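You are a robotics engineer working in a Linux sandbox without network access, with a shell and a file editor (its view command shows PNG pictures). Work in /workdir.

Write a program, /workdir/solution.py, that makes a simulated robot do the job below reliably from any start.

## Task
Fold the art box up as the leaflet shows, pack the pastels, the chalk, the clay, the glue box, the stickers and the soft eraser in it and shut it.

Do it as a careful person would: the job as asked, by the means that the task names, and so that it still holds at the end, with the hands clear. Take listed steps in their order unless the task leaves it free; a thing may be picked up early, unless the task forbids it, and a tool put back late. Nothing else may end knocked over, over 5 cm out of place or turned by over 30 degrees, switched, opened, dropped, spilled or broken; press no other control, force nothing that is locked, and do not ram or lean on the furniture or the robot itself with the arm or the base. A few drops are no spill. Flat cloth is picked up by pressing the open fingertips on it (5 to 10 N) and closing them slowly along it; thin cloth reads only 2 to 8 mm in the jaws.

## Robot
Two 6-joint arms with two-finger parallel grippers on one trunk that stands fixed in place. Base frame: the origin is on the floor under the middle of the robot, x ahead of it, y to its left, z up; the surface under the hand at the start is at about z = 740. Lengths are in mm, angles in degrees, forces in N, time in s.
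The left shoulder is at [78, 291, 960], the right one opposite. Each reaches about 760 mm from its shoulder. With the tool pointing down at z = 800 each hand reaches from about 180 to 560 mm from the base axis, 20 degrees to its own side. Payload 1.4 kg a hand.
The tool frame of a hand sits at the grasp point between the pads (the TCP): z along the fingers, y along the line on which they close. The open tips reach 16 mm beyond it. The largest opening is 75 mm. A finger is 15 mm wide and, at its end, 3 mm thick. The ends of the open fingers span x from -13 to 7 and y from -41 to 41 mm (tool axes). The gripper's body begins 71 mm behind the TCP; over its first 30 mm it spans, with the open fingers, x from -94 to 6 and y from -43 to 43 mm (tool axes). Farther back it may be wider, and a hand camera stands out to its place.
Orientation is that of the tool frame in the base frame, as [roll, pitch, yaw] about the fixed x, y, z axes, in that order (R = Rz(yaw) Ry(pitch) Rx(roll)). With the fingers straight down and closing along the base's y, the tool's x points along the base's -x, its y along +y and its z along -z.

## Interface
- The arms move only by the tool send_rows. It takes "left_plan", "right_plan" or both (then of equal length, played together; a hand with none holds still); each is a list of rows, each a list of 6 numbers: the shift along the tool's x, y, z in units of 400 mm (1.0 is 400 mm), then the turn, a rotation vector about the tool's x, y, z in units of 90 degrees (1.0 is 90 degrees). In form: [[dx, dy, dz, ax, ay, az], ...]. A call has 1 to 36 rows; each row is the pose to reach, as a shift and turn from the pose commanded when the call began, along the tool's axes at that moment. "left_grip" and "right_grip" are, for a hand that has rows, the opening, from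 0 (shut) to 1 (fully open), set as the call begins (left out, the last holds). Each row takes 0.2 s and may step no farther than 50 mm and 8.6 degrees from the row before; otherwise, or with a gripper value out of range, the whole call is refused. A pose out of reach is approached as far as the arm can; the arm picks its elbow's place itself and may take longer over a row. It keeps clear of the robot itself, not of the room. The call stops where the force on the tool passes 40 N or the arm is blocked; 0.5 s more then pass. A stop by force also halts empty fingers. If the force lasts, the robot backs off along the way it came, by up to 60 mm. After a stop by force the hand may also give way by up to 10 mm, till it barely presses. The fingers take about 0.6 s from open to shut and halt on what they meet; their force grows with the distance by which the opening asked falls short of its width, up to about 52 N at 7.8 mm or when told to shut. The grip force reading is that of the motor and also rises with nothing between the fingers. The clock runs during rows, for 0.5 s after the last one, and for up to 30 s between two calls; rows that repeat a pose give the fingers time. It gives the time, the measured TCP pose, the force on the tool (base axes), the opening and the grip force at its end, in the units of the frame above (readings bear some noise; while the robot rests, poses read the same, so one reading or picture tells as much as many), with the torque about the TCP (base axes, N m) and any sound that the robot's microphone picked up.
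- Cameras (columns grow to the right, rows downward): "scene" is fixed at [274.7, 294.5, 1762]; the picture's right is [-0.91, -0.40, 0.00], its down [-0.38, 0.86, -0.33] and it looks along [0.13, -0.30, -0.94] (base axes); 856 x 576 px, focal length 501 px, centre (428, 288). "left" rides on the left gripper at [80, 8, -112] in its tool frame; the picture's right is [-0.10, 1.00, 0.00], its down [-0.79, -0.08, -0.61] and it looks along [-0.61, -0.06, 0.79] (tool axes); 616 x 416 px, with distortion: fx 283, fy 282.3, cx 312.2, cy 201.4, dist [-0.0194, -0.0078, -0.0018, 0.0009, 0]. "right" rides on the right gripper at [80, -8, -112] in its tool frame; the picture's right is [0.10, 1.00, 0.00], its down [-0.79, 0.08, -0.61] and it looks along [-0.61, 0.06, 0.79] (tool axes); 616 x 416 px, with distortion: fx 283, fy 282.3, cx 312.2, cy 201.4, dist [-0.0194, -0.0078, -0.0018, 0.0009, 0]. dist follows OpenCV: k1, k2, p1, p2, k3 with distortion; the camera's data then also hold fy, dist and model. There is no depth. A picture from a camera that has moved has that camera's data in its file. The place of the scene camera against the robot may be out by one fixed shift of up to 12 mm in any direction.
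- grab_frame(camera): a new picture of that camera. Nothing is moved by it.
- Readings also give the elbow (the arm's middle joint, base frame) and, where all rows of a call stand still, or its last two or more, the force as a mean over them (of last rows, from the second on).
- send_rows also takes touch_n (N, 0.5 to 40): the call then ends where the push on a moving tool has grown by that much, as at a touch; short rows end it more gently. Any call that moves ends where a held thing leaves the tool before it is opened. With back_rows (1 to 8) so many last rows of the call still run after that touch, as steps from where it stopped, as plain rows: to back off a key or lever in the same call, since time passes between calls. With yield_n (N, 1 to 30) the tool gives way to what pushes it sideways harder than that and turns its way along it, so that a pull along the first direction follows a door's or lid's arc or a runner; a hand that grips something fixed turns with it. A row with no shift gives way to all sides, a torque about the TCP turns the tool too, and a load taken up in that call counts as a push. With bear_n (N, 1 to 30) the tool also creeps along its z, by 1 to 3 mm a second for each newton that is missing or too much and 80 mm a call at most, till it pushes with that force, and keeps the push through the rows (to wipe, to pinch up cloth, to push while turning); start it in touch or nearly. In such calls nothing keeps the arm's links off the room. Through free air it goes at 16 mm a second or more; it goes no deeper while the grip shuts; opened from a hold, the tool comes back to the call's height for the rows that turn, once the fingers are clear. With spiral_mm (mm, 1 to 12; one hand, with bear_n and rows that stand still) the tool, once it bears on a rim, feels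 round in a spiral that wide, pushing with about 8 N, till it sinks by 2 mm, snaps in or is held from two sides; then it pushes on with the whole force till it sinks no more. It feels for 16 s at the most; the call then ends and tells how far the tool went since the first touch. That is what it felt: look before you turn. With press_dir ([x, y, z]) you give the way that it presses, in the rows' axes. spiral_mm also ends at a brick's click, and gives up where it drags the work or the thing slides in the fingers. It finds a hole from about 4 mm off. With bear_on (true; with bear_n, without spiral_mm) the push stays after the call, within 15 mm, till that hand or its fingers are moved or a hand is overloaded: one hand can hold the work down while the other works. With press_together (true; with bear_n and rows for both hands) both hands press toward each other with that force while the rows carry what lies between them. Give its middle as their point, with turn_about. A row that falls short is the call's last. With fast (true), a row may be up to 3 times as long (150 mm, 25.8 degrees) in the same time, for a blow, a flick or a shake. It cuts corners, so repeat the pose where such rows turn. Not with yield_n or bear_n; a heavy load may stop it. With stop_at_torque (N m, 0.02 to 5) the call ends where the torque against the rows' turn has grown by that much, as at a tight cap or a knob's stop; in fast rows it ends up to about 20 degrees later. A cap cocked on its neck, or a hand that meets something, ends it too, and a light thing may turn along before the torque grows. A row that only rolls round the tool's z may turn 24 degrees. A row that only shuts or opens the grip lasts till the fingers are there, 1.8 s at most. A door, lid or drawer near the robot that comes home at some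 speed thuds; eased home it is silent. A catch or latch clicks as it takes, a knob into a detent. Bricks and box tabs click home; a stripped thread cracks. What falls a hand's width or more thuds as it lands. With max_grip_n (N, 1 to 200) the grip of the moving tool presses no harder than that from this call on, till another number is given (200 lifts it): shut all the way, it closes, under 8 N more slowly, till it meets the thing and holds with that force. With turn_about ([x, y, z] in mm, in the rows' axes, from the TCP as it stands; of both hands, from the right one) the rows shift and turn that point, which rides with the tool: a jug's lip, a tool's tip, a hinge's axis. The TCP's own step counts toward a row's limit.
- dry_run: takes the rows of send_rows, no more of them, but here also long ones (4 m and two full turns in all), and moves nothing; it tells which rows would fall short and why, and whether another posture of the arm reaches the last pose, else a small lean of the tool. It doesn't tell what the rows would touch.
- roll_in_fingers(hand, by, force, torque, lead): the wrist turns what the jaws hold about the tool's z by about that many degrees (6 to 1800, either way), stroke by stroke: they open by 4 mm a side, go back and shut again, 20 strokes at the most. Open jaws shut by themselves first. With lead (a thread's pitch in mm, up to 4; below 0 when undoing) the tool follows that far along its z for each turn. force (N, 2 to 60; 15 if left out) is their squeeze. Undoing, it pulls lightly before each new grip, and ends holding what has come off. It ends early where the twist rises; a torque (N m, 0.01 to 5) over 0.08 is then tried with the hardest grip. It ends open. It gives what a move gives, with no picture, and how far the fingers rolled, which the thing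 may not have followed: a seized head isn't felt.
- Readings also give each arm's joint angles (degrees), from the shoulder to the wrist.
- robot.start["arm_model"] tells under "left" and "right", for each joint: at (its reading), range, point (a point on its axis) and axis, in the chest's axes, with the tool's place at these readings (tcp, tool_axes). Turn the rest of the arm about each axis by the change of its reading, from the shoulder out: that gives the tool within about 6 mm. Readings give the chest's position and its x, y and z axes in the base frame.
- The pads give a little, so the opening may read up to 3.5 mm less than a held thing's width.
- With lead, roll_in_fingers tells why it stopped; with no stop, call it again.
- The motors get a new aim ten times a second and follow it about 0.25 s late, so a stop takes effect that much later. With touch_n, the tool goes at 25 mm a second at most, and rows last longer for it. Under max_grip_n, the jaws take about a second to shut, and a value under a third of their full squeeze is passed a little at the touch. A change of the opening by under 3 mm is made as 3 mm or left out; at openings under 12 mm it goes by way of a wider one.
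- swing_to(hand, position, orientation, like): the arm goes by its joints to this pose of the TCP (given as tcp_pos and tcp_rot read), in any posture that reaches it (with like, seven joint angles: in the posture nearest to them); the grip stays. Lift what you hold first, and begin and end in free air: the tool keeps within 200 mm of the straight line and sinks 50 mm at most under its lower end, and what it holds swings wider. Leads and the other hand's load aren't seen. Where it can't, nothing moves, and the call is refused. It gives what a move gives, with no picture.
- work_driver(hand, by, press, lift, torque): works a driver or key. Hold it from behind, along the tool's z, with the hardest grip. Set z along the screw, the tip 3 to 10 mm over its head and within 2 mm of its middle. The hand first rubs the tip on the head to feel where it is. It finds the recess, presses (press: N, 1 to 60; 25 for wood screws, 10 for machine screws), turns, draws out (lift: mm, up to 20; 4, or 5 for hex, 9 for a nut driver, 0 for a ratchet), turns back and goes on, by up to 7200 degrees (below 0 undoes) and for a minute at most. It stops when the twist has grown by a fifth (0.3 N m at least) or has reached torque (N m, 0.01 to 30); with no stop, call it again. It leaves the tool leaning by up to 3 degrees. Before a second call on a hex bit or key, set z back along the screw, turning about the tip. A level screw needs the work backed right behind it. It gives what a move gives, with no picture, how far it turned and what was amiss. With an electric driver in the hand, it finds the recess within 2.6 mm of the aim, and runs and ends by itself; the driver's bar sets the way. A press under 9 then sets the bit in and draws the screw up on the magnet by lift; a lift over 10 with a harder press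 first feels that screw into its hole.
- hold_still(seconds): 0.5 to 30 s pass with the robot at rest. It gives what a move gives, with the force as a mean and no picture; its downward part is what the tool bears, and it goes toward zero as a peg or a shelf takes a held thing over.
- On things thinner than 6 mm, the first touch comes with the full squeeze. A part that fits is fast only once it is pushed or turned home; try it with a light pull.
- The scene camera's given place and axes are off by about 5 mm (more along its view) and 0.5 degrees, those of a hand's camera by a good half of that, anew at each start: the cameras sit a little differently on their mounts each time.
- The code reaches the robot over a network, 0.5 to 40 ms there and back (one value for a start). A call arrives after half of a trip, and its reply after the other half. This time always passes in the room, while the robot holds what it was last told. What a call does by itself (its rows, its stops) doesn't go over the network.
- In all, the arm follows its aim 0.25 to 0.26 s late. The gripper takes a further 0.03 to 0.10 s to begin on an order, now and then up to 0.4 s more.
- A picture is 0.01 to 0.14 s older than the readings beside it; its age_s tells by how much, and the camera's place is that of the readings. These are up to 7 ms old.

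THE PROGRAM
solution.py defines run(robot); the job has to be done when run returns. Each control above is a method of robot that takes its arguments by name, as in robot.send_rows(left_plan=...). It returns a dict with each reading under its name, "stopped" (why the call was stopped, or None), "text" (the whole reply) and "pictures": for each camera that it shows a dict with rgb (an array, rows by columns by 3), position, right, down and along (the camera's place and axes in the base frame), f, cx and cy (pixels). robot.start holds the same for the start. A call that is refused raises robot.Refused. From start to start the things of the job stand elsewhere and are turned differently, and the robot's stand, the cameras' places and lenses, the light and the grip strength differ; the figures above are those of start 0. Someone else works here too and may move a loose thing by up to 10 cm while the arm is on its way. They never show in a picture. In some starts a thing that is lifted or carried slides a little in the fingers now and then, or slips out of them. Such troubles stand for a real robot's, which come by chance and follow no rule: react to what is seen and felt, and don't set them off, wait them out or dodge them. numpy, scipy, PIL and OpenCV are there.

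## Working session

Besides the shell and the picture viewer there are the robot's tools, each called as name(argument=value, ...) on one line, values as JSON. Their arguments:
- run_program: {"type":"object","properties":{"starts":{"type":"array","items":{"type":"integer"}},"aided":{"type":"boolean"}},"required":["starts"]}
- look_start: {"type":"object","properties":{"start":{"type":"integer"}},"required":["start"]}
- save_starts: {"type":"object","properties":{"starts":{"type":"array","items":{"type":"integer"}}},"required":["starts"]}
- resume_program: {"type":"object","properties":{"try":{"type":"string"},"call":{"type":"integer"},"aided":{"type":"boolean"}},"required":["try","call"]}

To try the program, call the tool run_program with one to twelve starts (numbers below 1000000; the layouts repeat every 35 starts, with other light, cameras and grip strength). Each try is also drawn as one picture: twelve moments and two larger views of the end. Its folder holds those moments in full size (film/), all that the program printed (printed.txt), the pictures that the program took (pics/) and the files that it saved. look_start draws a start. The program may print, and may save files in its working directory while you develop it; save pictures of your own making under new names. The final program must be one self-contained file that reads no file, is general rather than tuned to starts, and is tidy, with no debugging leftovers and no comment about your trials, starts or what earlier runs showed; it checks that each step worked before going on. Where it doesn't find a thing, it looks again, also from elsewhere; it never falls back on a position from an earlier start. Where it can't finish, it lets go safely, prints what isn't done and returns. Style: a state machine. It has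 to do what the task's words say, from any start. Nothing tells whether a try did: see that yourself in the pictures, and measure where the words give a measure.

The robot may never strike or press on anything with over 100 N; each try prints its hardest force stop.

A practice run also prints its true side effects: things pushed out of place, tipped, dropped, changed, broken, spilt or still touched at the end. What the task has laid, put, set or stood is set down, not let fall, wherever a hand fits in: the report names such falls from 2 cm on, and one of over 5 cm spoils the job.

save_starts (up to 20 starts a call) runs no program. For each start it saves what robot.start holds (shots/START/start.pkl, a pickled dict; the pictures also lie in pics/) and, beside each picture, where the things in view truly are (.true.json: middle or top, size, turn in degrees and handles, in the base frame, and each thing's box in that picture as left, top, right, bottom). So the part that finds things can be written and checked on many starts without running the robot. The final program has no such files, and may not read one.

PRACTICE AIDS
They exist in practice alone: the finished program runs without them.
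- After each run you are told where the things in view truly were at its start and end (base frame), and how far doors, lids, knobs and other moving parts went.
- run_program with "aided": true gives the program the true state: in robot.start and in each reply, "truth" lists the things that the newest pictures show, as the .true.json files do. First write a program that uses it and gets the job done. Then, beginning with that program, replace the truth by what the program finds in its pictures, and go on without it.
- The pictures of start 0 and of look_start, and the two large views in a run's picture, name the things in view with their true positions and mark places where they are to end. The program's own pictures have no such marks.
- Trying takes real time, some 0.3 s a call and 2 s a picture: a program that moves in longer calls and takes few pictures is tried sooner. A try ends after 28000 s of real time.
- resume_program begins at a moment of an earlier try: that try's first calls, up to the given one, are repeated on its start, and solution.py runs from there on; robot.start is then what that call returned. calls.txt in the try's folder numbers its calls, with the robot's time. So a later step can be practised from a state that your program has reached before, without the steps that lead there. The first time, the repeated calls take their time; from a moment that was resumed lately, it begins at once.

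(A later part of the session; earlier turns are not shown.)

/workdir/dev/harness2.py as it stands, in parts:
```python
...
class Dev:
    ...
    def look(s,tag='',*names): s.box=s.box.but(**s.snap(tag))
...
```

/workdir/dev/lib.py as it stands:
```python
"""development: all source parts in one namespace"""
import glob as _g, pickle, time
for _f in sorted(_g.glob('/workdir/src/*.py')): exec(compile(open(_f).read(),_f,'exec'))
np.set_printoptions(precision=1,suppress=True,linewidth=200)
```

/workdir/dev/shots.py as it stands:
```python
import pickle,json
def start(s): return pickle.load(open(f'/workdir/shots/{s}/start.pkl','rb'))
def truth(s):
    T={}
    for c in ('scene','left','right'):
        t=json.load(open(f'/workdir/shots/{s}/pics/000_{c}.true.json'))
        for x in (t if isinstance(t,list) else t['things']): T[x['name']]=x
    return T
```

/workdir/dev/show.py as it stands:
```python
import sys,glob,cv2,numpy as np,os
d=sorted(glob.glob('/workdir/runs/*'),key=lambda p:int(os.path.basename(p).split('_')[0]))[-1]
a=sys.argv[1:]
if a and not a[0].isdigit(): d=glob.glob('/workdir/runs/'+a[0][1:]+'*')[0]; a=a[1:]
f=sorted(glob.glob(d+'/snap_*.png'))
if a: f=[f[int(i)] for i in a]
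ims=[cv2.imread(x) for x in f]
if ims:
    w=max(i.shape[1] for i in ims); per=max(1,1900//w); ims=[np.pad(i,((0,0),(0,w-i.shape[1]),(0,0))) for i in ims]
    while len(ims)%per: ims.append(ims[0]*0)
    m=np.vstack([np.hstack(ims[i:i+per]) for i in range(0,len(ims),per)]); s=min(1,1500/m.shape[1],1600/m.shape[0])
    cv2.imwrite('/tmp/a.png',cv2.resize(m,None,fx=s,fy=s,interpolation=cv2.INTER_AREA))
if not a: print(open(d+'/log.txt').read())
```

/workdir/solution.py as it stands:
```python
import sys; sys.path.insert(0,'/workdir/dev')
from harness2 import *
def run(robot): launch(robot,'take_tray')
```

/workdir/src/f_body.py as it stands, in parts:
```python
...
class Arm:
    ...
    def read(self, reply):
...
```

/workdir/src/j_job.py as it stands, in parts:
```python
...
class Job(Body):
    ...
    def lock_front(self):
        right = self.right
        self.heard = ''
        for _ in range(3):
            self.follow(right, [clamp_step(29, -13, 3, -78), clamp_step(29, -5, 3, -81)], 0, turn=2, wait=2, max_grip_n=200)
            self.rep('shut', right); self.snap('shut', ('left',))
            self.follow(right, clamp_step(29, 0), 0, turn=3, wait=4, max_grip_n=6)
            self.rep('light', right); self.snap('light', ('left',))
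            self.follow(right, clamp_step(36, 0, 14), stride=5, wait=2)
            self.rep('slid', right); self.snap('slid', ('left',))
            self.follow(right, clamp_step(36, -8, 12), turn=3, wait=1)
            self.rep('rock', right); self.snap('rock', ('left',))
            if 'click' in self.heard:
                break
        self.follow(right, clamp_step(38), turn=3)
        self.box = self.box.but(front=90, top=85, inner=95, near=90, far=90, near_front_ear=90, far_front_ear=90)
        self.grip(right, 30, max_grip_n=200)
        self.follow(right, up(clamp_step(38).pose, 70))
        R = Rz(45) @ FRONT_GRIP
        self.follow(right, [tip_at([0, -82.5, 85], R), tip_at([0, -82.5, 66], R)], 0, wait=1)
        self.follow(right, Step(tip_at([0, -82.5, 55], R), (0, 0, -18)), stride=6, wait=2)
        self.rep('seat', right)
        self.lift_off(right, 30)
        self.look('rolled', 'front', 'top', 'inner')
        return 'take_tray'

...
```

resume_program(try="035_start25", call=88, aided=true)

```text
start 25: the program ran to its end; ended at 211 s after 23 calls; force stops 0; side effects: art box is still touched; picture: runs/036_start25/film.png
truly, at the start (base frame, mm): art box middle [461.0, -111.0, 741.0], turned 0.0 degrees; pastels middle [312.0, 308.0, 748.0], turned 93.0 degrees; art box inside top [461.0, -110.0, 743.0], turned 0.0 degrees; chalk middle [594.0, 296.0, 750.0], turned -97.0 degrees; clay middle [423.0, 337.0, 749.0], turned -167.0 degrees; glue box middle [413.0, -396.0, 750.0], turned 1.0 degrees; stickers middle [310.0, -307.0, 750.0], turned -9.0 degrees; soft eraser middle [554.0, -418.0, 748.0], turned -25.0 degrees; art box left front ear middle [332.0, -223.0, 741.0], turned to -0.0 degrees (shut 90.0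, open 0.0); art box left side middle [333.0, -110.0, 741.0], turned to 0.0 degrees (shut 90.0, open 0.0); art box front wall middle [460.0, -225.0, 741.0], turned to -0.0 degrees (shut 90.0, open 0.0); art box wall top middle [460.0, -255.0, 741.0], turned to -0.0 degrees (shut 90.0, open 0.0); art box inner wall middle [460.0, -284.0, 741.0], turned to -0.0 degrees (shut 90.0, open 0.0); art box left back ear middle [334.0, 2.0, 741.0], turned to 0.0 degrees (shut 90.0, open 0.0); art box back wall middle [462.0, 2.0, 741.0], turned to -0.0 degrees (shut 90.0, open 0.0); art box right front ear middle [588.0, -225.0, 741.0], turned to -0.0 degrees (shut 90.0, open 0.0)
truly, at the end (base frame, mm): art box middle [410.0, -75.0, 741.0], turned -10.0 degrees; pastels middle [312.0, 308.0, 748.0], turned 93.0 degrees; art box inside top [410.0, -74.0, 743.0], turned -10.0 degrees; chalk middle [594.0, 296.0, 750.0], turned -97.0 degrees; clay middle [423.0, 337.0, 749.0], turned -167.0 degrees; glue box middle [413.0, -396.0, 750.0], turned 1.0 degrees; stickers middle [310.0, -307.0, 750.0], turned -9.0 degrees; soft eraser middle [554.0, -418.0, 748.0], turned -25.0 degrees; art box back wall middle [430.0, 36.0, 742.0], turned to 0.1 degrees (shut 90.0, open 0.0); art box wall top middle [395.0, -158.0, 795.0], turned to 79.9 degrees (shut 90.0, open 0.0); art box inner wall middle [396.0, -154.0, 770.0], turned to 99.2 degrees (shut 90.0, open 0.0); art box front wall middle [395.0, -161.0, 768.0], turned to 89.6 degrees (shut 90.0, open 0.0); art box left back ear middle [311.0, 50.0, 768.0], turned to -37.4 degrees (shut 90.0, open 0.0); art box right back ear middle [546.0, 8.0, 768.0], turned to -38.0 degrees (shut 90.0, open 0.0); art box lid middle [449.0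, 142.0, 742.0], turned to -0.1 degrees (shut 90.0, open 0.0); art box left side middle [310.0, -58.0, 768.0], turned to 89.7 degrees (shut 90.0, open 0.0)
truly, parts that move: art box left front ear turns from 90 (shut) to 0 (open) degrees: -0 at the start, -75.6 to 157.4 on the way, 89.6 at the end; art box left side turns from 90 (shut) to 0 (open) degrees: 0 at the start, 0 to 160.5 on the way, 89.7 at the end; art box front wall turns from 90 (shut) to 0 (open) degrees: -0 at the start, -0 to 90.5 on the way, 89.6 at the end; art box wall top turns from 90 (shut) to 0 (open) degrees: -0 at the start, -0 to 97 on the way, 79.9 at the end; art box inner wall turns from 90 (shut) to 0 (open) degrees: -0 at the start, -0 to 120.5 on the way, 99.2 at the end; art box left back ear turns from 90 (shut) to 0 (open) degrees: 0 at the start, -75.6 to 0 on the way, -37.4 at the end; art box back wall turns from 90 (shut) to 0 (open) degrees: -0 at the start, -0.4 to 14.8 on the way, 0.1 at the end; art box right front ear turns from 90 (shut) to 0 (open) degrees: -0 at the start, -73.2 to 157.6 on the way, 89.6 at the end
```

```bash
cd /workdir; python3 dev/show.py
```

```text
resume /workdir/runs/035_start25/k2_roll_front_179.10.pkl 179.1
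== lock_front at call 94, 191 s, cpu 0.1
  shut: r tip [ -2.1 -81.7  27.5] err [-2.1  1.8  3.3] [ 0.9  1.1 -0.4] F [-0.3 -1.9  5.3] w 9.0
SNAP 0 shut B [410.0, -75.0, 742.0] -10.0 tilt 0 top=59 inner=120 front=90 nfe=90 ffe=90 nbe=-37 fbe=-38
  light: r tip [ -1.3 -82.4  26.6] err [-1.3  0.8  2.6] [-0.3  0.4 -0. ] F [1.  1.1 1. ] w 9.0
SNAP 1 light B [410.0, -75.0, 741.0] -10.0 tilt 0 top=65 inner=115 front=90 nfe=90 ffe=90 nbe=-37 fbe=-38
   >> ['heard: click, click']
  slid: r tip [ -0.5 -83.3  15.8] err [-0.5 -0.1 -1.2] [-0.3 -0.1  0.1] F [-0.5  0.6 11.9] w 9.3
SNAP 2 slid B [410.0, -75.0, 741.0] -10.0 tilt 0 inner=100 front=90 top=81 nfe=90 ffe=90 nbe=-37 fbe=-38
  rock: r tip [ -1.2 -82.6  12.9] err [-1.2  5.6 -4.4] [ 2.   0.6 -0.4] F [-1.  -1.3  8.8] w 10.9
SNAP 3 rock B [410.0, -75.0, 741.0] -10.0 tilt 0 inner=100 front=90 top=81 nfe=90 ffe=90 nbe=-37 fbe=-38
  seat: r tip [ -0.7 -83.3  53.3] err [-0.7 -0.8 -1.7] [-0.1  0.4 -0.2] F [-1.  -0.8 16.5] w 0.0
SNAP 4 rolled B [410.0, -75.0, 741.0] -10.0 tilt 0 top=80 inner=99 nbe=-37 fbe=-38
== take_tray at call 108, 211 s, cpu 0.3
```

```bash
cd /workdir; python3 - <<'E'
p='src/j_job.py'; s=open(p).read()
a=s.index("        R = Rz(45) @ FRONT_GRIP"); b=s.index("        self.look('rolled'")
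s=s[:a]+s[b:]
open(p,'w').write(s)
E
python3 dev/mk2.py shut_lid take_tray
```

```text
resume 036_start25 call 108
resume /workdir/runs/036_start25/k2_take_tray_210.90.pkl 210.9
== back_ears at call 112, 7 s, cpu 0.0
plan 13 [410.  -75.4] -10 [ 0.  -5.  -8.7] [ 0.   8.7 -5. ]
plan 7 [370. -80.] 10 [ 0.  -5.  -8.7] [ 0.   8.7 -5. ]
== raise_lid at call 126, 38 s, cpu 0.2
plan 6 [ 445. -130.] -6 [ 6.4 -7.5 -1.4] [-7.7 -6.3 -1.2]
== fold_wings at call 136, 60 s, cpu 0.4
plan 2 [ 445. -130.] -6 [ 5.  -5.9 -6.3] [-8.7 -3.4 -3.7]
plan 4 [ 420. -130.] 10 [ 3.3 -0.6 -9.4] [3.3 9.4 0.6]
plan 3 [ 370. -130.] 42 [-7.1 -4.9 -5.1] [-7.1  5.1  4.9]
== fold_flap at call 161, 114 s, cpu 14.7
plan 2 [370. -80.] 2 [ 3.4 -6.7 -6.6] [-9.4 -2.4 -2.4]
== shut_lid at call 170, 134 s, cpu 5.4
 mock ok
```

resume_program(try="036_start25", call=108, aided=true)

```text
start 25: the program ran to its end; ended at 352 s after 95 calls; force stops 0; side effects: art box front is still touched; art box inner is still touched; art box left dust is still touched; picture: runs/037_start25/film.png
truly, at the start (base frame, mm): art box middle [461.0, -111.0, 741.0], turned 0.0 degrees; pastels middle [312.0, 308.0, 748.0], turned 93.0 degrees; art box inside top [461.0, -110.0, 743.0], turned 0.0 degrees; chalk middle [594.0, 296.0, 750.0], turned -97.0 degrees; clay middle [423.0, 337.0, 749.0], turned -167.0 degrees; glue box middle [413.0, -396.0, 750.0], turned 1.0 degrees; stickers middle [310.0, -307.0, 750.0], turned -9.0 degrees; soft eraser middle [554.0, -418.0, 748.0], turned -25.0 degrees; art box left front ear middle [332.0, -223.0, 741.0], turned to -0.0 degrees (shut 90.0, open 0.0); art box left side middle [333.0, -110.0, 741.0], turned to 0.0 degrees (shut 90.0, open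 0.0); art box front wall middle [460.0, -225.0, 741.0], turned to -0.0 degrees (shut 90.0, open 0.0); art box wall top middle [460.0, -255.0, 741.0], turned to -0.0 degrees (shut 90.0, open 0.0); art box inner wall middle [460.0, -284.0, 741.0], turned to -0.0 degrees (shut 90.0, open 0.0); art box left back ear middle [334.0, 2.0, 741.0], turned to 0.0 degrees (shut 90.0, open 0.0); art box back wall middle [462.0, 2.0, 741.0], turned to -0.0 degrees (shut 90.0, open 0.0); art box right front ear middle [588.0, -225.0, 741.0], turned to -0.0 degrees (shut 90.0, open 0.0)
truly, at the end (base frame, mm): art box middle [404.0, -116.0, 746.0], turned 27.0 degrees; pastels middle [312.0, 308.0, 748.0], turned 93.0 degrees; art box inside top [404.0, -115.0, 748.0], turned 27.0 degrees; chalk middle [594.0, 296.0, 750.0], turned -97.0 degrees; clay middle [423.0, 337.0, 749.0], turned -167.0 degrees; glue box middle [413.0, -396.0, 750.0], turned 1.0 degrees; stickers middle [310.0, -307.0, 750.0], turned -9.0 degrees; art box inner wall middle [439.0, -188.0, 774.0], turned to 100.0 degrees (shut 90.0, open 0.0); art box front wall middle [442.0, -194.0, 773.0], turned to 90.4 degrees (shut 90.0, open 0.0); art box wall top middle [440.0, -191.0, 800.0], turned to 80.4 degrees (shut 90.0, open 0.0); art box right front ear middle [506.0, -158.0, 776.0], turned to 90.0 degrees (shut 90.0, open 0.0); art box right side middle [494.0, -71.0, 777.0], turned to 89.3 degrees (shut 90.0, open 0.0); art box left side middle [313.0, -162.0, 768.0], turned to 89.4 degrees (shut 90.0, open 0.0); art box right back ear middle [431.0, -11.0, 776.0], turned to 92.1 degrees (shut 90.0, open 0.0); art box left back ear middle [301.0, -75.0, 770.0], turned to 90.7 degrees (shut 90.0, open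 0.0); art box back wall middle [354.0, -18.0, 759.0], turned to 28.6 degrees (shut 90.0, open 0.0)
truly, parts that move: art box left front ear turns from 90 (shut) to 0 (open) degrees: -0 at the start, -0 to 90 on the way, 89.7 at the end; art box left side turns from 90 (shut) to 0 (open) degrees: 0 at the start, 0 to 90 on the way, 89.4 at the end; art box front wall turns from 90 (shut) to 0 (open) degrees: -0 at the start, -0 to 90.5 on the way, 90.4 at the end; art box wall top turns from 90 (shut) to 0 (open) degrees: -0 at the start, -0 to 97 on the way, 80.4 at the end; art box inner wall turns from 90 (shut) to 0 (open) degrees: -0 at the start, -0 to 120.5 on the way, 100 at the end; art box left back ear turns from 90 (shut) to 0 (open) degrees: 0 at the start, -37.4 to 172 on the way, 90.7 at the end; art box back wall turns from 90 (shut) to 0 (open) degrees: -0 at the start, -1.2 to 28.6 on the way, 28.6 at the end; art box right front ear turns from 90 (shut) to 0 (open) degrees: -0 at the start, -0 to 90 on the way, 90 at the end
```

```bash
cd /workdir; python3 dev/show.py
```

```text
resume /workdir/runs/036_start25/k2_take_tray_210.90.pkl 210.9
== back_ears at call 112, 218 s, cpu 0.0
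plan 13 [410.  -75.4] -10 [ 0.  -5.  -8.7] [ 0.   8.7 -5. ]
  half: l tip [-131.   113.7   28.3] err [ 0.4 -2.7  1.4] [-0.1 -0.4 -0.3] F [-3.8  0.1 -0.1] w 62.9
SNAP 0 half B [410.0, -76.0, 742.0] -10.0 tilt 0 inner=100 top=80 nbe=22
  swept: l tip [-111.3   64.5   27. ] err [-6.2  1.2  0.1] [ 0.2  1.2 -0. ] F [-1.   1.2  0.6] w 62.9
SNAP 1 swept B [410.0, -77.0, 741.0] -10.0 tilt 0 inner=100 top=80 nbe=142
  pinched: l tip [-99.2  53.8  29.2] err [0.8 6.8 1.2] [0.4 0.2 0.5] F [-1.6  2.9  0.7] w 5.9
SNAP 2 pinched B [411.0, -82.0, 742.0] -10.0 tilt 0 inner=100 top=80 nbe=172
SNAP 3 ear B [411.0, -82.0, 741.0] -10.0 tilt 0 inner=100 top=80
plan 7 [370. -80.] 10 [ 0.  -5.  -8.7] [ 0.   8.7 -5. ]
SNAP 4 presented B [370.0, -82.0, 742.0] 10.0 tilt 0 inner=100 top=80 back=2
  half: l tip [138.6 117.2  26.4] err [ 7.   0.7 -0.5] [-0.5 -1.1  0.1] F [ 1.7  0.1 -0.3] w 61.8
SNAP 5 half B [368.0, -84.0, 742.0] 11.0 tilt 0 inner=100 top=80 fbe=-2
  swept: l tip [113.6  71.4  28. ] err [8.5 8.2 1.1] [ 1.1 -1.3  0.7] F [-0.2  2.6  0.5] w 61.9
SNAP 6 swept B [369.0, -88.0, 742.0] 10.0 tilt 0 inner=100 top=80 fbe=138
  pinched: l tip [100.7  56.2  29. ] err [0.7 9.2 1. ] [ 1.   0.2 -0.7] F [-1.   4.2  0.6] w 5.6
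SNAP 7 pinched B [372.0, -89.0, 742.0] 9.0 tilt 0 inner=100 top=80 fbe=172
SNAP 8 ear B [372.0, -88.0, 742.0] 9.0 tilt 0 inner=100 top=80 fbe=92
== raise_lid at call 138, 250 s, cpu 0.8
plan 6 [ 445. -130.] -6 [ 6.4 -7.5 -1.4] [-7.7 -6.3 -1.2]
SNAP 9 presented B [445.0, -134.0, 742.0] -6.0 tilt 0 inner=100 top=80 fbe=92
SNAP 10 tilted B [444.0, -137.0, 761.0] -6.0 tilt 13 inner=101 top=80 fbe=92
  grip: l tip [-49.4 334.4 -12.7] err [ 0.6 -0.1  0.7] [0.2 0.1 0.2] F [-1.   0.8  0.9] w 1.9
  bent: l tip [-49.4 140.3 200.4] err [ 0.6  6.6 -0. ] [0.8 0.1 0.2] F [-0.2  1.6 -1.8] w 1.9
SNAP 11 bent B [444.0, -139.0, 742.0] -5.0 tilt 0 inner=100 top=80 lid=12
SNAP 12 folded B [444.0, -138.0, 742.0] -6.0 tilt 0 inner=100 top=80 fbe=92
== fold_wings at call 159, 274 s, cpu 0.8
plan 2 [ 444.2 -137.7] -6 [ 5.  -5.9 -6.3] [-8.7 -3.4 -3.7]
  grip: l tip [-133.8  211.2  133.2] err [-0.7 -0.1 -0.2] [-0.1  0.2  0.1] F [-0.9  0.2  0.2] w 0.0
  bent: l tip [-86.  237.4 108. ] err [-1.2 -0.5  0.3] [ 0.3 -0.2 -0.2] F [-1.8 -0.3 -0.4] w 0.0
SNAP 13 bent B [444.0, -137.0, 741.0] -6.0 tilt 0 inner=100 top=80
SNAP 14 folded B [444.0, -137.0, 741.0] -6.0 tilt 0 inner=100 top=80 nw=0 fbe=92
plan 2 [ 444.2 -137.5] -6 [ 5.  -6.1 -6.1] [-8.7 -3.5 -3.5]
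  grip: l tip [-134.9  215.9  128.3] err [-1.8 -0.  -0.6] [-0.2  0.   0.1] F [-0.5  0.2  0. ] w 0.0
  bent: l tip [-86.1 237.7 107.6] err [-1.3 -0.2 -0.1] [ 0.2 -0.4 -0.3] F [-2.7 -0.9  0.8] w 0.0
SNAP 15 bent B [444.0, -138.0, 741.0] -6.0 tilt 0 inner=100 top=80
SNAP 16 folded B [444.0, -138.0, 741.0] -6.0 tilt 0 inner=100 top=80 nw=0 fbe=92
plan 2 [ 444.1 -138. ] -6 [ 5.  -6.1 -6.1] [-8.7 -3.5 -3.5]
  grip: l tip [-135.3  216.3  127.1] err [-2.2  0.4 -1.9] [ 0.1  0.4 -0. ] F [-0.6  0.2 -0. ] w 0.0
  bent: l tip [-85.9 238.  107.3] err [-1.1  0.1 -0.4] [ 0.4 -0.5 -0.5] F [ 0.4 -1.2 -0.2] w 0.0
SNAP 17 bent B [444.0, -138.0, 741.0] -6.0 tilt 0 inner=100 top=80
SNAP 18 folded B [444.0, -138.0, 741.0] -6.0 tilt 0 inner=100 top=80 nw=0 fbe=92
plan 1 [ 370. -130.] 42 [-7.1 -4.9 -5.1] [-7.1  5.1  4.9]
SNAP 19 presented B [404.0, -116.0, 746.0] 27.0 tilt 2 inner=100 top=80 fbe=92 back=29
                                  ~~~~~~~~~~~~~~~~^^
  File "/workdir/src/j_job.py", line 240, in fold_wings
    if self.fold(self.left, wing, grips, courses) > 150:
       ~~~~~~~~~^^^^^^^^^^^^^^^^^^^^^^^^^^^^^^^^^
  File "/workdir/src/j_job.py", line 127, in fold
    self.travel(arm, entry @ pose([0, 0, -FOLD_ENTRY]), FOLD_OPENING)
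    ~~~~~~~~~~~^^^^^^^^^^^^^^^^^^^^^^^^^^^^^^^^^^^^^^^^^^^^^^^^^^^^^^
  File "/workdir/src/f_body.py", line 156, in travel
    way, spare = self.route(arm, goal, max(arm.opening, opening or 0))
                 ~~~~~~~~~~^^^^^^^^^^^^^^^^^^^^^^^^^^^^^^^^^^^^^^^^^^^
  File "/workdir/dev/harness2.py", line 49, in route
    r=super().route(a,g,w)
  File "/workdir/src/f_body.py", line 126, in route
    raise Trouble(f'a pose is out of reach of the {arm.side} arm')
lib.Trouble: a pose is out of reach of the left arm
```

```bash
cd /workdir; python3 dev/show.py 11 12 13 14 19
```

```text
(no output)
```

View /tmp/a.png

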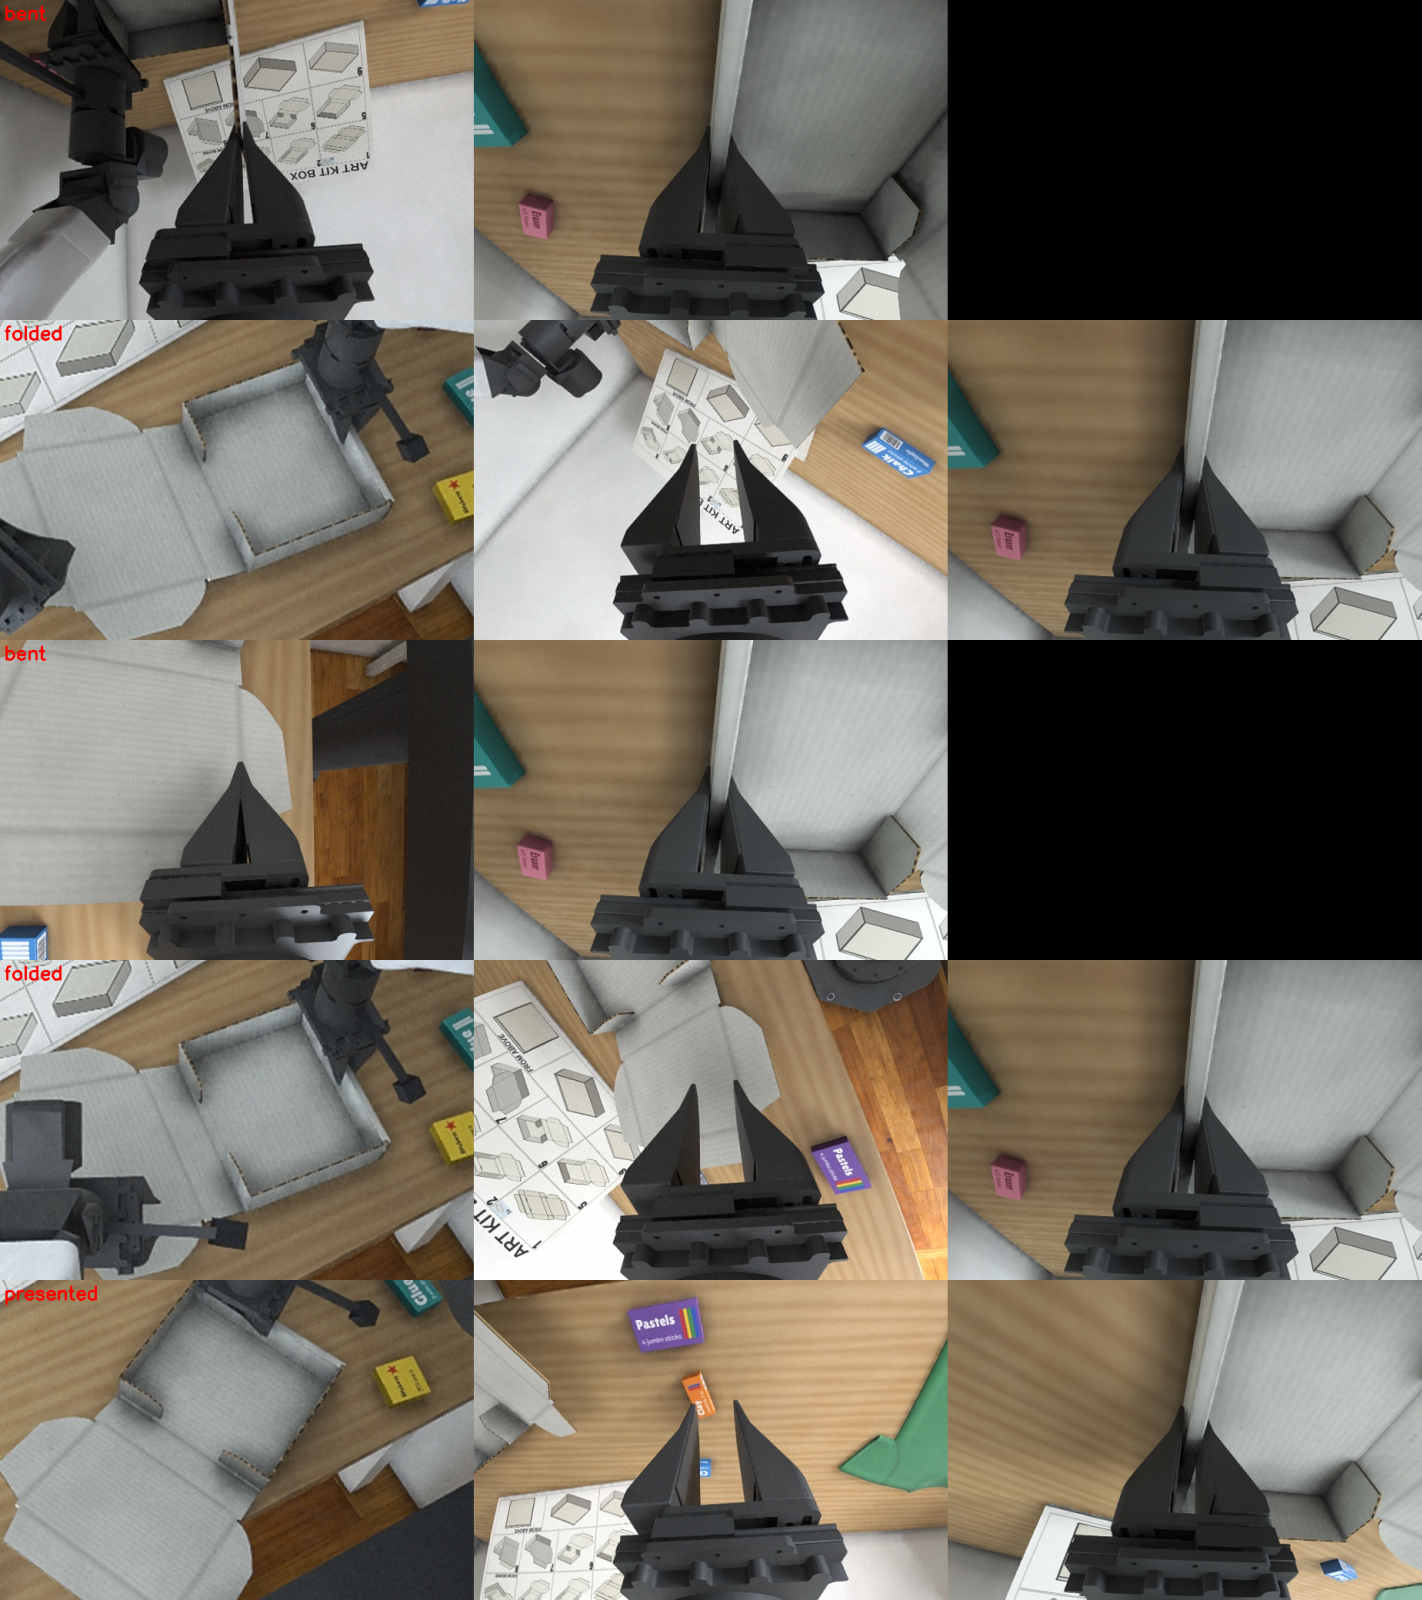

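```bash
cd /workdir; python3 - <<'E'
import pickle
for i in (11,12,14,16,19):
    d=pickle.load(open(f'runs/037_start25/snap_{i:02d}.pkl','rb'))
    print(i,len(d['truth']),{k:round(v,1) for k,v in d['ang'].items()})
print(list(d['truth'].values())[-1])
E
cat dev/base.py; cat dev/ov.py; cat dev/t3.py
```

```text
11 16 {'inner': 100.3, 'front': 90.0, 'top': 80.2, 'flap': 1.2, 'near': 89.4, 'far': 89.3, 'near_wing': 0.0, 'lid': 11.7}
12 16 {'inner': 100.5, 'front': 89.7, 'top': 80.0, 'near': 89.4, 'far': 89.3, 'flap': 0.5, 'near_wing': 0.0, 'far_back_ear': 92.2, 'near_back_ear': 90.7}
14 16 {'inner': 100.5, 'front': 89.7, 'top': 80.0, 'near': 89.4, 'far': 89.3, 'near_wing': 0.0, 'far_back_ear': 92.2, 'near_back_ear': 90.7}
16 16 {'inner': 100.5, 'front': 89.7, 'top': 79.9, 'near': 89.4, 'far': 89.3, 'near_wing': 0.0, 'far_back_ear': 92.2, 'near_back_ear': 90.7}
19 17 {'inner': 100.0, 'front': 90.4, 'top': 80.4, 'far': 89.3, 'near': 89.4, 'far_back_ear': 92.1, 'near_back_ear': 90.7, 'back': 28.6, 'far_front_ear': 90.0}
{'name': 'art box right front ear', 'centre': [506.0, -158.0, 776.0], 'handles': [[485.0, -168.0, 771.0]], 'moves': 'turns', 'axis': [0.03, 0.01, -1.0], 'pivot': [532.0, -145.0, 778.0], 'now': 90.0, 'shut_open': [90.0, 0.0]}
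import numpy as np, pickle, time, cv2
from scipy.spatial.transform import Rotation as Rot
np.set_printoptions(precision=1,suppress=True,linewidth=200)
def unit(v):
    v=np.asarray(v,float); return v/np.linalg.norm(v)
def rotv(v): return cv2.Rodrigues(np.asarray(v,float))[0]
def logR(R): return Rot.from_matrix(R).as_rotvec()
def rot(axis,deg): return rotv(unit(axis)*np.radians(deg))
def pose(p=(0,0,0),R=None):
    T=np.eye(4); T[:3,3]=p
    if R is not None: T[:3,:3]=R
    return T
def inv(T):
    return pose(-T[:3,:3].T@T[:3,3],T[:3,:3].T)
def app(T,P): return np.asarray(P,float)@T[:3,:3].T+T[:3,3]
def rpy(a): return Rot.from_euler('xyz',a,degrees=True).as_matrix()
def torpy(R): return Rot.from_matrix(R).as_euler('xyz',degrees=True)
def blend(A,B,s):
    return pose(A[:3,3]+s*(B[:3,3]-A[:3,3]),A[:3,:3]@rotv(s*logR(A[:3,:3].T@B[:3,:3])))
def gap(A,B): return np.linalg.norm(A[:3,3]-B[:3,3]),np.degrees(np.linalg.norm(logR(A[:3,:3].T@B[:3,:3])))
def aim(z,x):
    z=unit(z); x=unit(np.asarray(x,float)-z*np.dot(x,z)); return np.c_[x,np.cross(z,x),z]
J=[0,1,3,4,5,6]
import math
class Kin:
    """closed-form kinematics"""
    L1,L2,L3,BEND,R0=264.0,252.2,74.1,13.76,20.0
    W=np.array([-44.1,0,-166.2])
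    lim=np.array([[-148,173],[-88,118],[2,175],[-88,88],[2,178],[-118,118.]])
    def __init__(s,start,side):
        s.sg=1 if side=='right' else -1
        s.base=np.array([60,-300.*s.sg,960])
    def chain(s,q):
        q1,q2,q3,q4,q5,q6=np.radians(q); az=s.sg*q1; up=np.array([0,0,1.])
        r=np.array([math.cos(az),math.sin(az),0]); n=np.array([-r[1],r[0],0])
        d=lambda a:r*math.sin(a)+up*math.cos(a)
        S=s.base+s.R0*r; E=S+s.L1*d(q2); P=E+s.L2*d(q2+q3-math.radians(s.BEND)); u=d(q2+q3+q4); Wp=P+s.L3*u
        a5=d(q2+q3+q4+math.pi/2); z=u*math.sin(q5)+s.sg*n*math.cos(q5)
        y0=np.cross(z,a5); x=a5*math.cos(q6)+s.sg*y0*math.sin(q6)
        R=np.c_[x,np.cross(z,x),z]
        return pose(Wp-R@s.W,R),np.array([s.base,S,E,P,Wp,Wp]),np.array([s.sg*up,n,n,n,s.sg*a5,s.sg*z])
    def fk(s,q): return s.chain(q)[0]
    def jac(s,q):
        T,P,A=s.chain(q); return T,np.vstack([np.cross(A,T[:3,3]-P).T,A.T]),P,A
    def ik(s,G):
        """joint angles and their least distance from a limit (negative: out of reach)"""
        Wp=G[:3,:3]@s.W+G[:3,3]-s.base; az=math.atan2(Wp[1],Wp[0]); c,sn=math.cos(az),math.sin(az)
        M=np.array([[c,sn,0],[-sn,c,0],[0,0,1]])@G[:3,:3]; x,z=M[:,0],M[:,2]
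        q5=math.acos(max(-1,min(1,s.sg*z[1]))); ph=math.atan2(z[0],z[2])%(2*math.pi)
        pr=math.hypot(Wp[0],Wp[1])-s.R0-s.L3*math.sin(ph); pz=Wp[2]-s.L3*math.cos(ph); D=math.hypot(pr,pz)
        k=(D*D-s.L1**2-s.L2**2)/(2*s.L1*s.L2); e=math.acos(max(-1,min(1,k)))
        q2=math.atan2(pr,pz)-math.atan2(s.L2*math.sin(e),s.L1+s.L2*math.cos(e)); q3=e+math.radians(s.BEND)
        a5=np.array([math.cos(ph),0,-math.sin(ph)]); y0=(z[1]*a5[2],z[2]*a5[0]-z[0]*a5[2],-z[1]*a5[0])
        q6=math.atan2(s.sg*(x@y0),x@a5)
        q=np.degrees([s.sg*az,q2,q3,ph-q2-q3,q5,q6])
        return q,min((q-s.lim[:,0]).min(),(s.lim[:,1]-q).min(),(s.L1+s.L2-4-D)/2)
def campose(p): return pose(p['position'],np.c_[p['right'],p['down'],p['along']])
def project(p,Pc):
    x=Pc[...,0]/Pc[...,2]; y=Pc[...,1]/Pc[...,2]
    if 'dist' in p:
        k1,k2,p1,p2,k3=p['dist']; r=np.minimum(x*x+y*y,3); g=1+r*(k1+r*(k2+r*k3))
        x,y=x*g+2*p1*x*y+p2*(r+2*x*x),y*g+p1*(r+2*y*y)+2*p2*x*y
    return np.stack([p['f']*x+p['cx'],p.get('fy',p['f'])*y+p['cy']],-1)
"""ov.py run snap cam: overlay the true box on a picture, seen through the calibrated pose"""
import sys,glob
from core import *
def draw(im,p,T,B,ang,col=(0,0,255),k=1):
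    for n,P in frames(B,ang).items():
        O=OUT[n]; pts=np.vstack([np.linspace(a,b,12) for a,b in zip(O,np.roll(O,-1,0))]); Q=app(inv(T)@P,np.c_[pts,0*pts[:,0]]); uv=project(p,Q)*k
        for i in range(len(uv)-1):
            if Q[i,2]>20 and Q[i+1,2]>20 and abs(uv[i:i+2]).max()<3000: cv2.line(im,tuple((uv[i]*16).astype(int)),tuple((uv[i+1]*16).astype(int)),col,1,cv2.LINE_AA,4)
if __name__=='__main__':
    ims=[]
    for a in sys.argv[2:]:
        n,c=a.split(':'); d=pickle.load(open(glob.glob(f'/workdir/runs/{sys.argv[1]}*/snap_{int(n):02d}.pkl')[0],'rb')); p=d['pics'][c]; im=p['rgb'][:,:,::-1].copy(); T=campose(p)
        if c!='scene':
            K=Kin(None,c); q=d['arms'][c][0]; T=K.fk(q+CAL25[c])@inv(K.fk(q))@T
        else: im=im[80:496,120:736].copy(); p=dict(p,cx=p['cx']-120,cy=p['cy']-80)
        draw(im,p,T,d['B'],d['ang']); ims.append(im)
    if len(ims)%2: ims.append(ims[0]*0)
    cv2.imwrite('/tmp/a.png',np.vstack([np.hstack(ims[i:i+2]) for i in range(0,len(ims),2)]))
from base import *
from scipy.optimize import least_squares
from scipy.ndimage import map_coordinates
st,rec=pickle.load(open('../runs/004_start25/rec.pkl','rb'))
P0=dict(iy=-196,ix=95.5,ix2=99.5,ty=-198.5,t0=40,t1=74,fx=101.5,ex0=104.5,ex1=152.5,ey=142.5,cx=141.5,cy=123,sx=154.8,
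 wx=140.5,wy0=146,wy1=196,wy2=281,wy3=297,wa=110,way=152,wb=125,wby=169,lx0=91,lx1=80,ly=348,s0=37.5,s1=74.5,sy0=-83,sy1=-77.5)
names=list(P0)
def segs(v):
    p=type('o',(),dict(zip(names,v)))
    L=[[(0,p.iy),(p.t0-3,p.iy)],[(p.t0+2,p.ty),(p.t1-2,p.ty)],[(p.t1+3,p.iy),(p.ix,p.iy),(p.ix2,-146.5)],
       [(p.fx,-139),(p.fx,-88)],[(p.ex0,-88),(p.ex0,-p.ey),(p.cx,-p.ey),(p.ex1,-p.cy),(p.ex1,-86)],[(p.sx,-82),(p.sx,82)],
       [(p.ex1,86),(p.ex1,p.cy),(p.cx,p.ey),(p.ex0,p.ey),(p.ex0,88)],[(p.fx,88),(p.fx,139)],
       [(97.1,p.wy0),(110,p.way),(125,p.wby),(p.wx,p.wy1),(p.wx,p.wy2),(97.1,p.wy3)],[(p.lx0,302.8),(p.lx1,p.ly),(0,p.ly)],
       [(p.s0,p.sy0),(p.s0,p.sy1),(p.s1,p.sy1),(p.s1,p.sy0),(p.s0,p.sy0)]]
    S=[(a,b) for l in L for a,b in zip(l,l[1:])]
    S=np.array(S,float); M=S[:,::-1]*[-1,1]
    return np.concatenate([S,M])
v0=np.array(list(P0.values()),float)
S=segs(v0); idx=[];fr=[]
for i,(a,b) in enumerate(S):
    l=np.linalg.norm(b-a); n=max(1,int((l-4)/4))
    for k in range(n): idx.append(i); fr.append((2+(k+.5)/n*(l-4))/l)
idx=np.array(idx); fr=np.array(fr)[:,None]
def pts(v):
    S=segs(v); P=S[idx,0]*(1-fr)+S[idx,1]*fr; D=S[idx,1]-S[idx,0]; D/=np.linalg.norm(D,axis=1)[:,None]
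    return np.c_[P,np.full(len(P),1.4)],np.c_[D,0*D[:,0]]
def dT(x): return pose(x[:3],rotv(x[3:6]/200))
def match(p,T,v,rad):
    if 'L' not in p:
        f=p['rgb'].astype(np.float32); p['L']=cv2.GaussianBlur(f[...,2],(0,0),0.6)
        dark=((f.max(2)<95)&(f.max(2)-f.min(2)<22)).astype(np.uint8)
        p['M']=cv2.dilate(cv2.morphologyEx(dark,cv2.MORPH_OPEN,np.ones((6,6))),np.ones((9,9)))
    P,D=pts(v); Pc=app(T,P); uv=project(p,Pc); t=project(p,app(T,P+D))-uv; t/=np.linalg.norm(t,axis=1)[:,None]
    n=np.c_[t[:,1],-t[:,0]]; o=project(p,app(T,P+np.c_[D[:,1],-D[:,0],0*D[:,0]]))-uv; n*=np.sign((n*o).sum(1))[:,None]
    s=np.arange(-rad-3,rad+3.01,0.5); Q=uv[:,None]+s[None,:,None]*n[:,None]
    h,w=p['L'].shape
    ok=(Pc[:,2]>40)&(uv[:,0]>4)&(uv[:,0]<w-5)&(uv[:,1]>4)&(uv[:,1]<h-5)
    I=sum(map_coordinates(p['L'],[Q[...,1]+k*t[:,1:2],Q[...,0]+k*t[:,0:1]],order=1,mode='nearest') for k in(-1,0,1))/3
    M=map_coordinates(p['M'],[Q[...,1],Q[...,0]],order=0,mode='nearest')
    g=(I[:,:-2]-I[:,2:]); g[M[:,1:-1]>0]=0
    sc=g*np.exp(-0.5*(s[1:-1]/rad)**2)*(I[:,:-2]>70)
    k=np.argmax(sc[:,4:-4],1)+4; r=np.arange(len(k))
    for _ in range(2): k=np.clip(k+(g[r,k+1]>g[r,k])-(g[r,k-1]>g[r,k]),1,g.shape[1]-2)
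    a,b,c=g[r,k-1],g[r,k],g[r,k+1]; d=s[1:-1][k]+0.5*np.clip(0.5*(a-c)/np.minimum(a-2*b+c,-1e-6),-1,1)
    ok&=(b>10)&(M[r,len(s)//2]==0)
    return np.where(ok)[0],(uv+d[:,None]*n)[ok],n[ok]
def res(p,T,v,m,P=None):
    if P is None: P=pts(v)[0]
    return ((project(p,app(T,P[m[0]]))-m[1])*m[2]).sum(1)
B=pose([461,-111,741.4],rot([0,0,1],-0.4))
def fit(p,T,v,rads):
    P=pts(v)[0]
    for rad in rads:
        m=match(p,T,v,rad)
        x=least_squares(lambda x:np.r_[res(p,dT(x)@T,v,m,P),x*0.02],np.zeros(6),loss='cauchy',f_scale=max(rad/6,0.4)).x; T=dT(x)@T
    r=res(p,T,v,m,P); return T,m,(np.abs(r)<0.8).sum(),np.median(np.abs(r))
if __name__=='__main__':
    v=v0.copy()
    for r in rec: r['T']=inv(campose(r['pic']))@B
    for it in range(4):
        for r in rec:
            r['T'],r['m'],r['n'],r['med']=fit(r['pic'],r['T'],v,[30,20,12,8,4,3] if it==0 else [4,2])
        good=[r for r in rec if r['med']<0.6 and r['n']>60]
        def f(x):
            P=pts(x)[0]; return np.concatenate([res(r['pic'],r['T'],x,r['m'],P) for r in good]+[(x-v0)*0.05])
        v=least_squares(f,v,loss='cauchy',f_scale=0.5).x
        print(len(good),np.median([r['med'] for r in good]))
    print({k:round(float(x),1) for k,x in zip(names,v)})
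    for i,r in enumerate(rec):
        E=inv(campose(r['pic']))@B@inv(r['T']); s=r['side']; Tt=pose(r[s+'_tcp_pos'],rpy(r[s+'_tcp_rot']))
        true=campose(r['pic'])@E@inv(campose(r['pic']))@Tt
        if i%2==0: print(i,r['n'],round(r['med'],2),'tcp err',true[:3,3]-Tt[:3,3],'rot',np.degrees(logR(true[:3,:3]@Tt[:3,:3].T)))
    for r in rec: r['pic'].pop('L'); r['pic'].pop('M')
    pickle.dump((st,rec,v),open('/tmp/fit.pkl','wb'))
```

```bash
cd /workdir; cat dev/shots.py dev/top2.py dev/t4.py; python3 - <<'E'
import sys; sys.path.insert(0,'dev')
import shots,cv2,numpy as np
ims=[]
for s in range(35):
    p=shots.start(s)['pictures']['scene']; im=cv2.resize(p['rgb'][:,:,::-1],(321,216),interpolation=cv2.INTER_AREA); cv2.putText(im,str(s),(5,20),0,.7,(0,0,255),2); ims.append(im)
    if s in (0,8,19,30): print(s,p['rgb'].shape,{k:v for k,v in p.items() if k!='rgb'})
cv2.imwrite('/tmp/a.png',np.vstack([np.hstack(ims[i:i+5]) for i in range(0,35,5)]))
print({k:v for k,v in shots.start(0)['pictures']['left'].items() if k!='rgb'})
E
```

```text
import pickle,json
def start(s): return pickle.load(open(f'/workdir/shots/{s}/start.pkl','rb'))
def truth(s):
    T={}
    for c in ('scene','left','right'):
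        t=json.load(open(f'/workdir/shots/{s}/pics/000_{c}.true.json'))
        for x in (t if isinstance(t,list) else t['things']): T[x['name']]=x
    return T
from lib import *
import sys,json
def topview(p,k=.3):
    y,x=np.meshgrid(np.arange(800,-800,-1/k),np.arange(1000,100,-1/k)); P=np.stack([x,y,0*x+740],-1)
    C=(P-p['position'])@np.c_[p['right'],p['down'],p['along']]; uv=C[...,:2]/C[...,2:]*p['f']+[p['cx'],p['cy']]
    return cv2.remap(p['rgb'][:,:,::-1],uv[...,0].astype('f'),uv[...,1].astype('f'),cv2.INTER_LINEAR)
ims=[]
for s in map(int,sys.argv[1:]):
    st=pickle.load(open(f'/workdir/shots/{s}/start.pkl','rb')); im=topview(st['pictures']['scene'])
    cv2.putText(im,str(s),(5,22),0,.7,(0,0,255),2)
    for x in (300,400,500,600,700): cv2.line(im,(0,int((1000-x)*.3)),(12,int((1000-x)*.3)),(0,255,255),1)
    cv2.drawMarker(im,(int(872*.3),int(600*.3)),(0,0,255),cv2.MARKER_CROSS,8); ims.append(im)
while len(ims)%4: ims.append(ims[0]*0)
cv2.imwrite('/tmp/a.png',np.vstack([np.hstack(ims[i:i+4]) for i in range(0,len(ims),4)]))
from base import *
from scipy.optimize import least_squares
st,rec,v=pickle.load(open('/tmp/fit.pkl','rb'))
def dT(x): return pose(x[:3],rotv(np.radians(x[3:6])))
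B0=pose([461,-111,741.4],rot([0,0,1],-0.4))
np.set_printoptions(precision=2)
def grav(K,q):
    F=K.frames(q); T,Jm,P,A=K.jac(q)
    c=[(P[1]+P[2])/2,(P[2]+P[3])/2,P[4],app(T,[-44,0,-100])]; m=[1.4,1.0,0.6,0.9]; first=[1,2,3,5]
    tau=np.zeros(6)
    for ci,mi,f in zip(c,m,first):
        for j in range(f+1): tau[j]+=A[j]@np.cross((ci-P[j])/1000,[0,0,-9.81*mi])
    return tau
for side in ('left','right'):
    K=Kin(st,side); R=[r for r in rec if r['side']==side]
    prev=K.q0
    for r in R:
        r['q']=np.array(r[side+'_joint angles'])[J]; r['dir']=np.sign(r['q']-prev); prev=r['q']; r['tau']=grav(K,r['q'])
        r['Tm']=pose(r[side+'_tcp_pos'],rpy(r[side+'_tcp_rot']))
        r['C']=inv(r['Tm'])@campose(r['pic'])
    C0=blend(R[0]['C'],R[0]['C'],0)
    print('C spread',np.std([r['C'][:3,3] for r in R],0), np.std([np.degrees(logR(r['C'][:3,:3]@C0[:3,:3].T)) for r in R],0), np.mean([r['C'][:3,3] for r in R],0))
    C0[:3,3]=np.mean([r['C'][:3,3] for r in R],0); C0[:3,:3]=Rot.from_matrix([r['C'][:3,:3] for r in R]).mean().as_matrix()
    print('start C',(inv(K.T0)@campose(st['pictures'][side]))[:3].round(3).tolist())
    for src in ('fk','tcp','cam'):
      for mode in ('off','off+sag','off+sag+sgn','off+sag+sgn+dir'):
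        def f(x,raw=False):
            out=[]
            for r in R:
                dq=x[:6].copy()
                if 'sag' in mode: dq+=x[15:21]*r['tau']
                if 'sgn' in mode: dq+=x[21:27]*np.tanh(r['tau']/0.05)
                if 'dir' in mode: dq+=x[27:33]*r['dir']
                D=K.fk(r['q']+dq)@inv(K.fk(r['q']))
                Tm={'fk':K.fk(r['q']),'tcp':r['Tm'],'cam':campose(r['pic'])@inv(C0)}[src]
                Tt=D@Tm
                obs=B0@dT([x[12],x[13],0,0,0,x[14]])@inv(r['T'])@inv(dT(x[6:12])@C0)
                out.append(np.r_[obs[:3,3]-Tt[:3,3],np.degrees(logR(obs[:3,:3]@Tt[:3,:3].T))*3])
            if raw: return np.array(out)
            return np.r_[np.ravel(out),x[:6]/3,x[6:9]/3,x[9:12]/0.5,x[12:15]/0.5,x[15:]/1]
        x=least_squares(f,np.zeros(33)).x; e=f(x,True)
        print(side,src,mode,'rms',e.std(0)/[1,1,1,3,3,3])
        if src=='fk': print('    off',x[:6],'cam',x[6:12],'B',x[12:15],'\n    sag',x[15:21],'sgn',x[21:27],'dir',x[27:])
0 (576, 856, 3) {'position': array([ 274.7,  294.5, 1762. ]), 'right': array([-0.9148, -0.4038,  0.    ]), 'down': array([-0.3807,  0.8625, -0.3334]), 'along': array([ 0.1346, -0.305 , -0.9428]), 'f': 501.1, 'cx': 428.0, 'cy': 288.0, 'age_s': 0.121}
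8 (576, 856, 3) {'position': array([-102.1,  752.1, 1098.1]), 'right': array([-0.7889, -0.6145,  0.    ]), 'down': array([-0.1673,  0.2147, -0.9622]), 'along': array([ 0.5913, -0.7591, -0.2722]), 'f': 791.3, 'cx': 428.0, 'cy': 288.0, 'age_s': 0.022}
19 (576, 856, 3) {'position': array([ 103.6, 1040.7, 1621.8]), 'right': array([-0.9386, -0.345 ,  0.    ]), 'down': array([-0.2004,  0.5451, -0.8141]), 'along': array([ 0.2808, -0.7641, -0.5808]), 'f': 791.3, 'cx': 428.0, 'cy': 288.0, 'age_s': 0.049}
30 (576, 856, 3) {'position': array([  25. ,   10.7, 1473.6]), 'right': array([ 0.1482, -0.989 ,  0.    ]), 'down': array([-0.8722, -0.1307, -0.4713]), 'along': array([ 0.4661,  0.0699, -0.882 ]), 'f': 334.2, 'cx': 428.0, 'cy': 288.0, 'age_s': 0.091}
{'position': array([ 216.8,  161.9, 1108.9]), 'right': array([0.0982, 0.9952, 0.0054]), 'down': array([ 0.788 , -0.0811,  0.6104]), 'along': array([ 0.6078, -0.0557, -0.7921]), 'f': 283.0, 'cx': 312.2, 'cy': 201.4, 'fy': 282.3, 'dist': array([-0.0194, -0.0078, -0.0018,  0.0009,  0.    ]), 'model': 'radial', 'age_s': 0.041}
```

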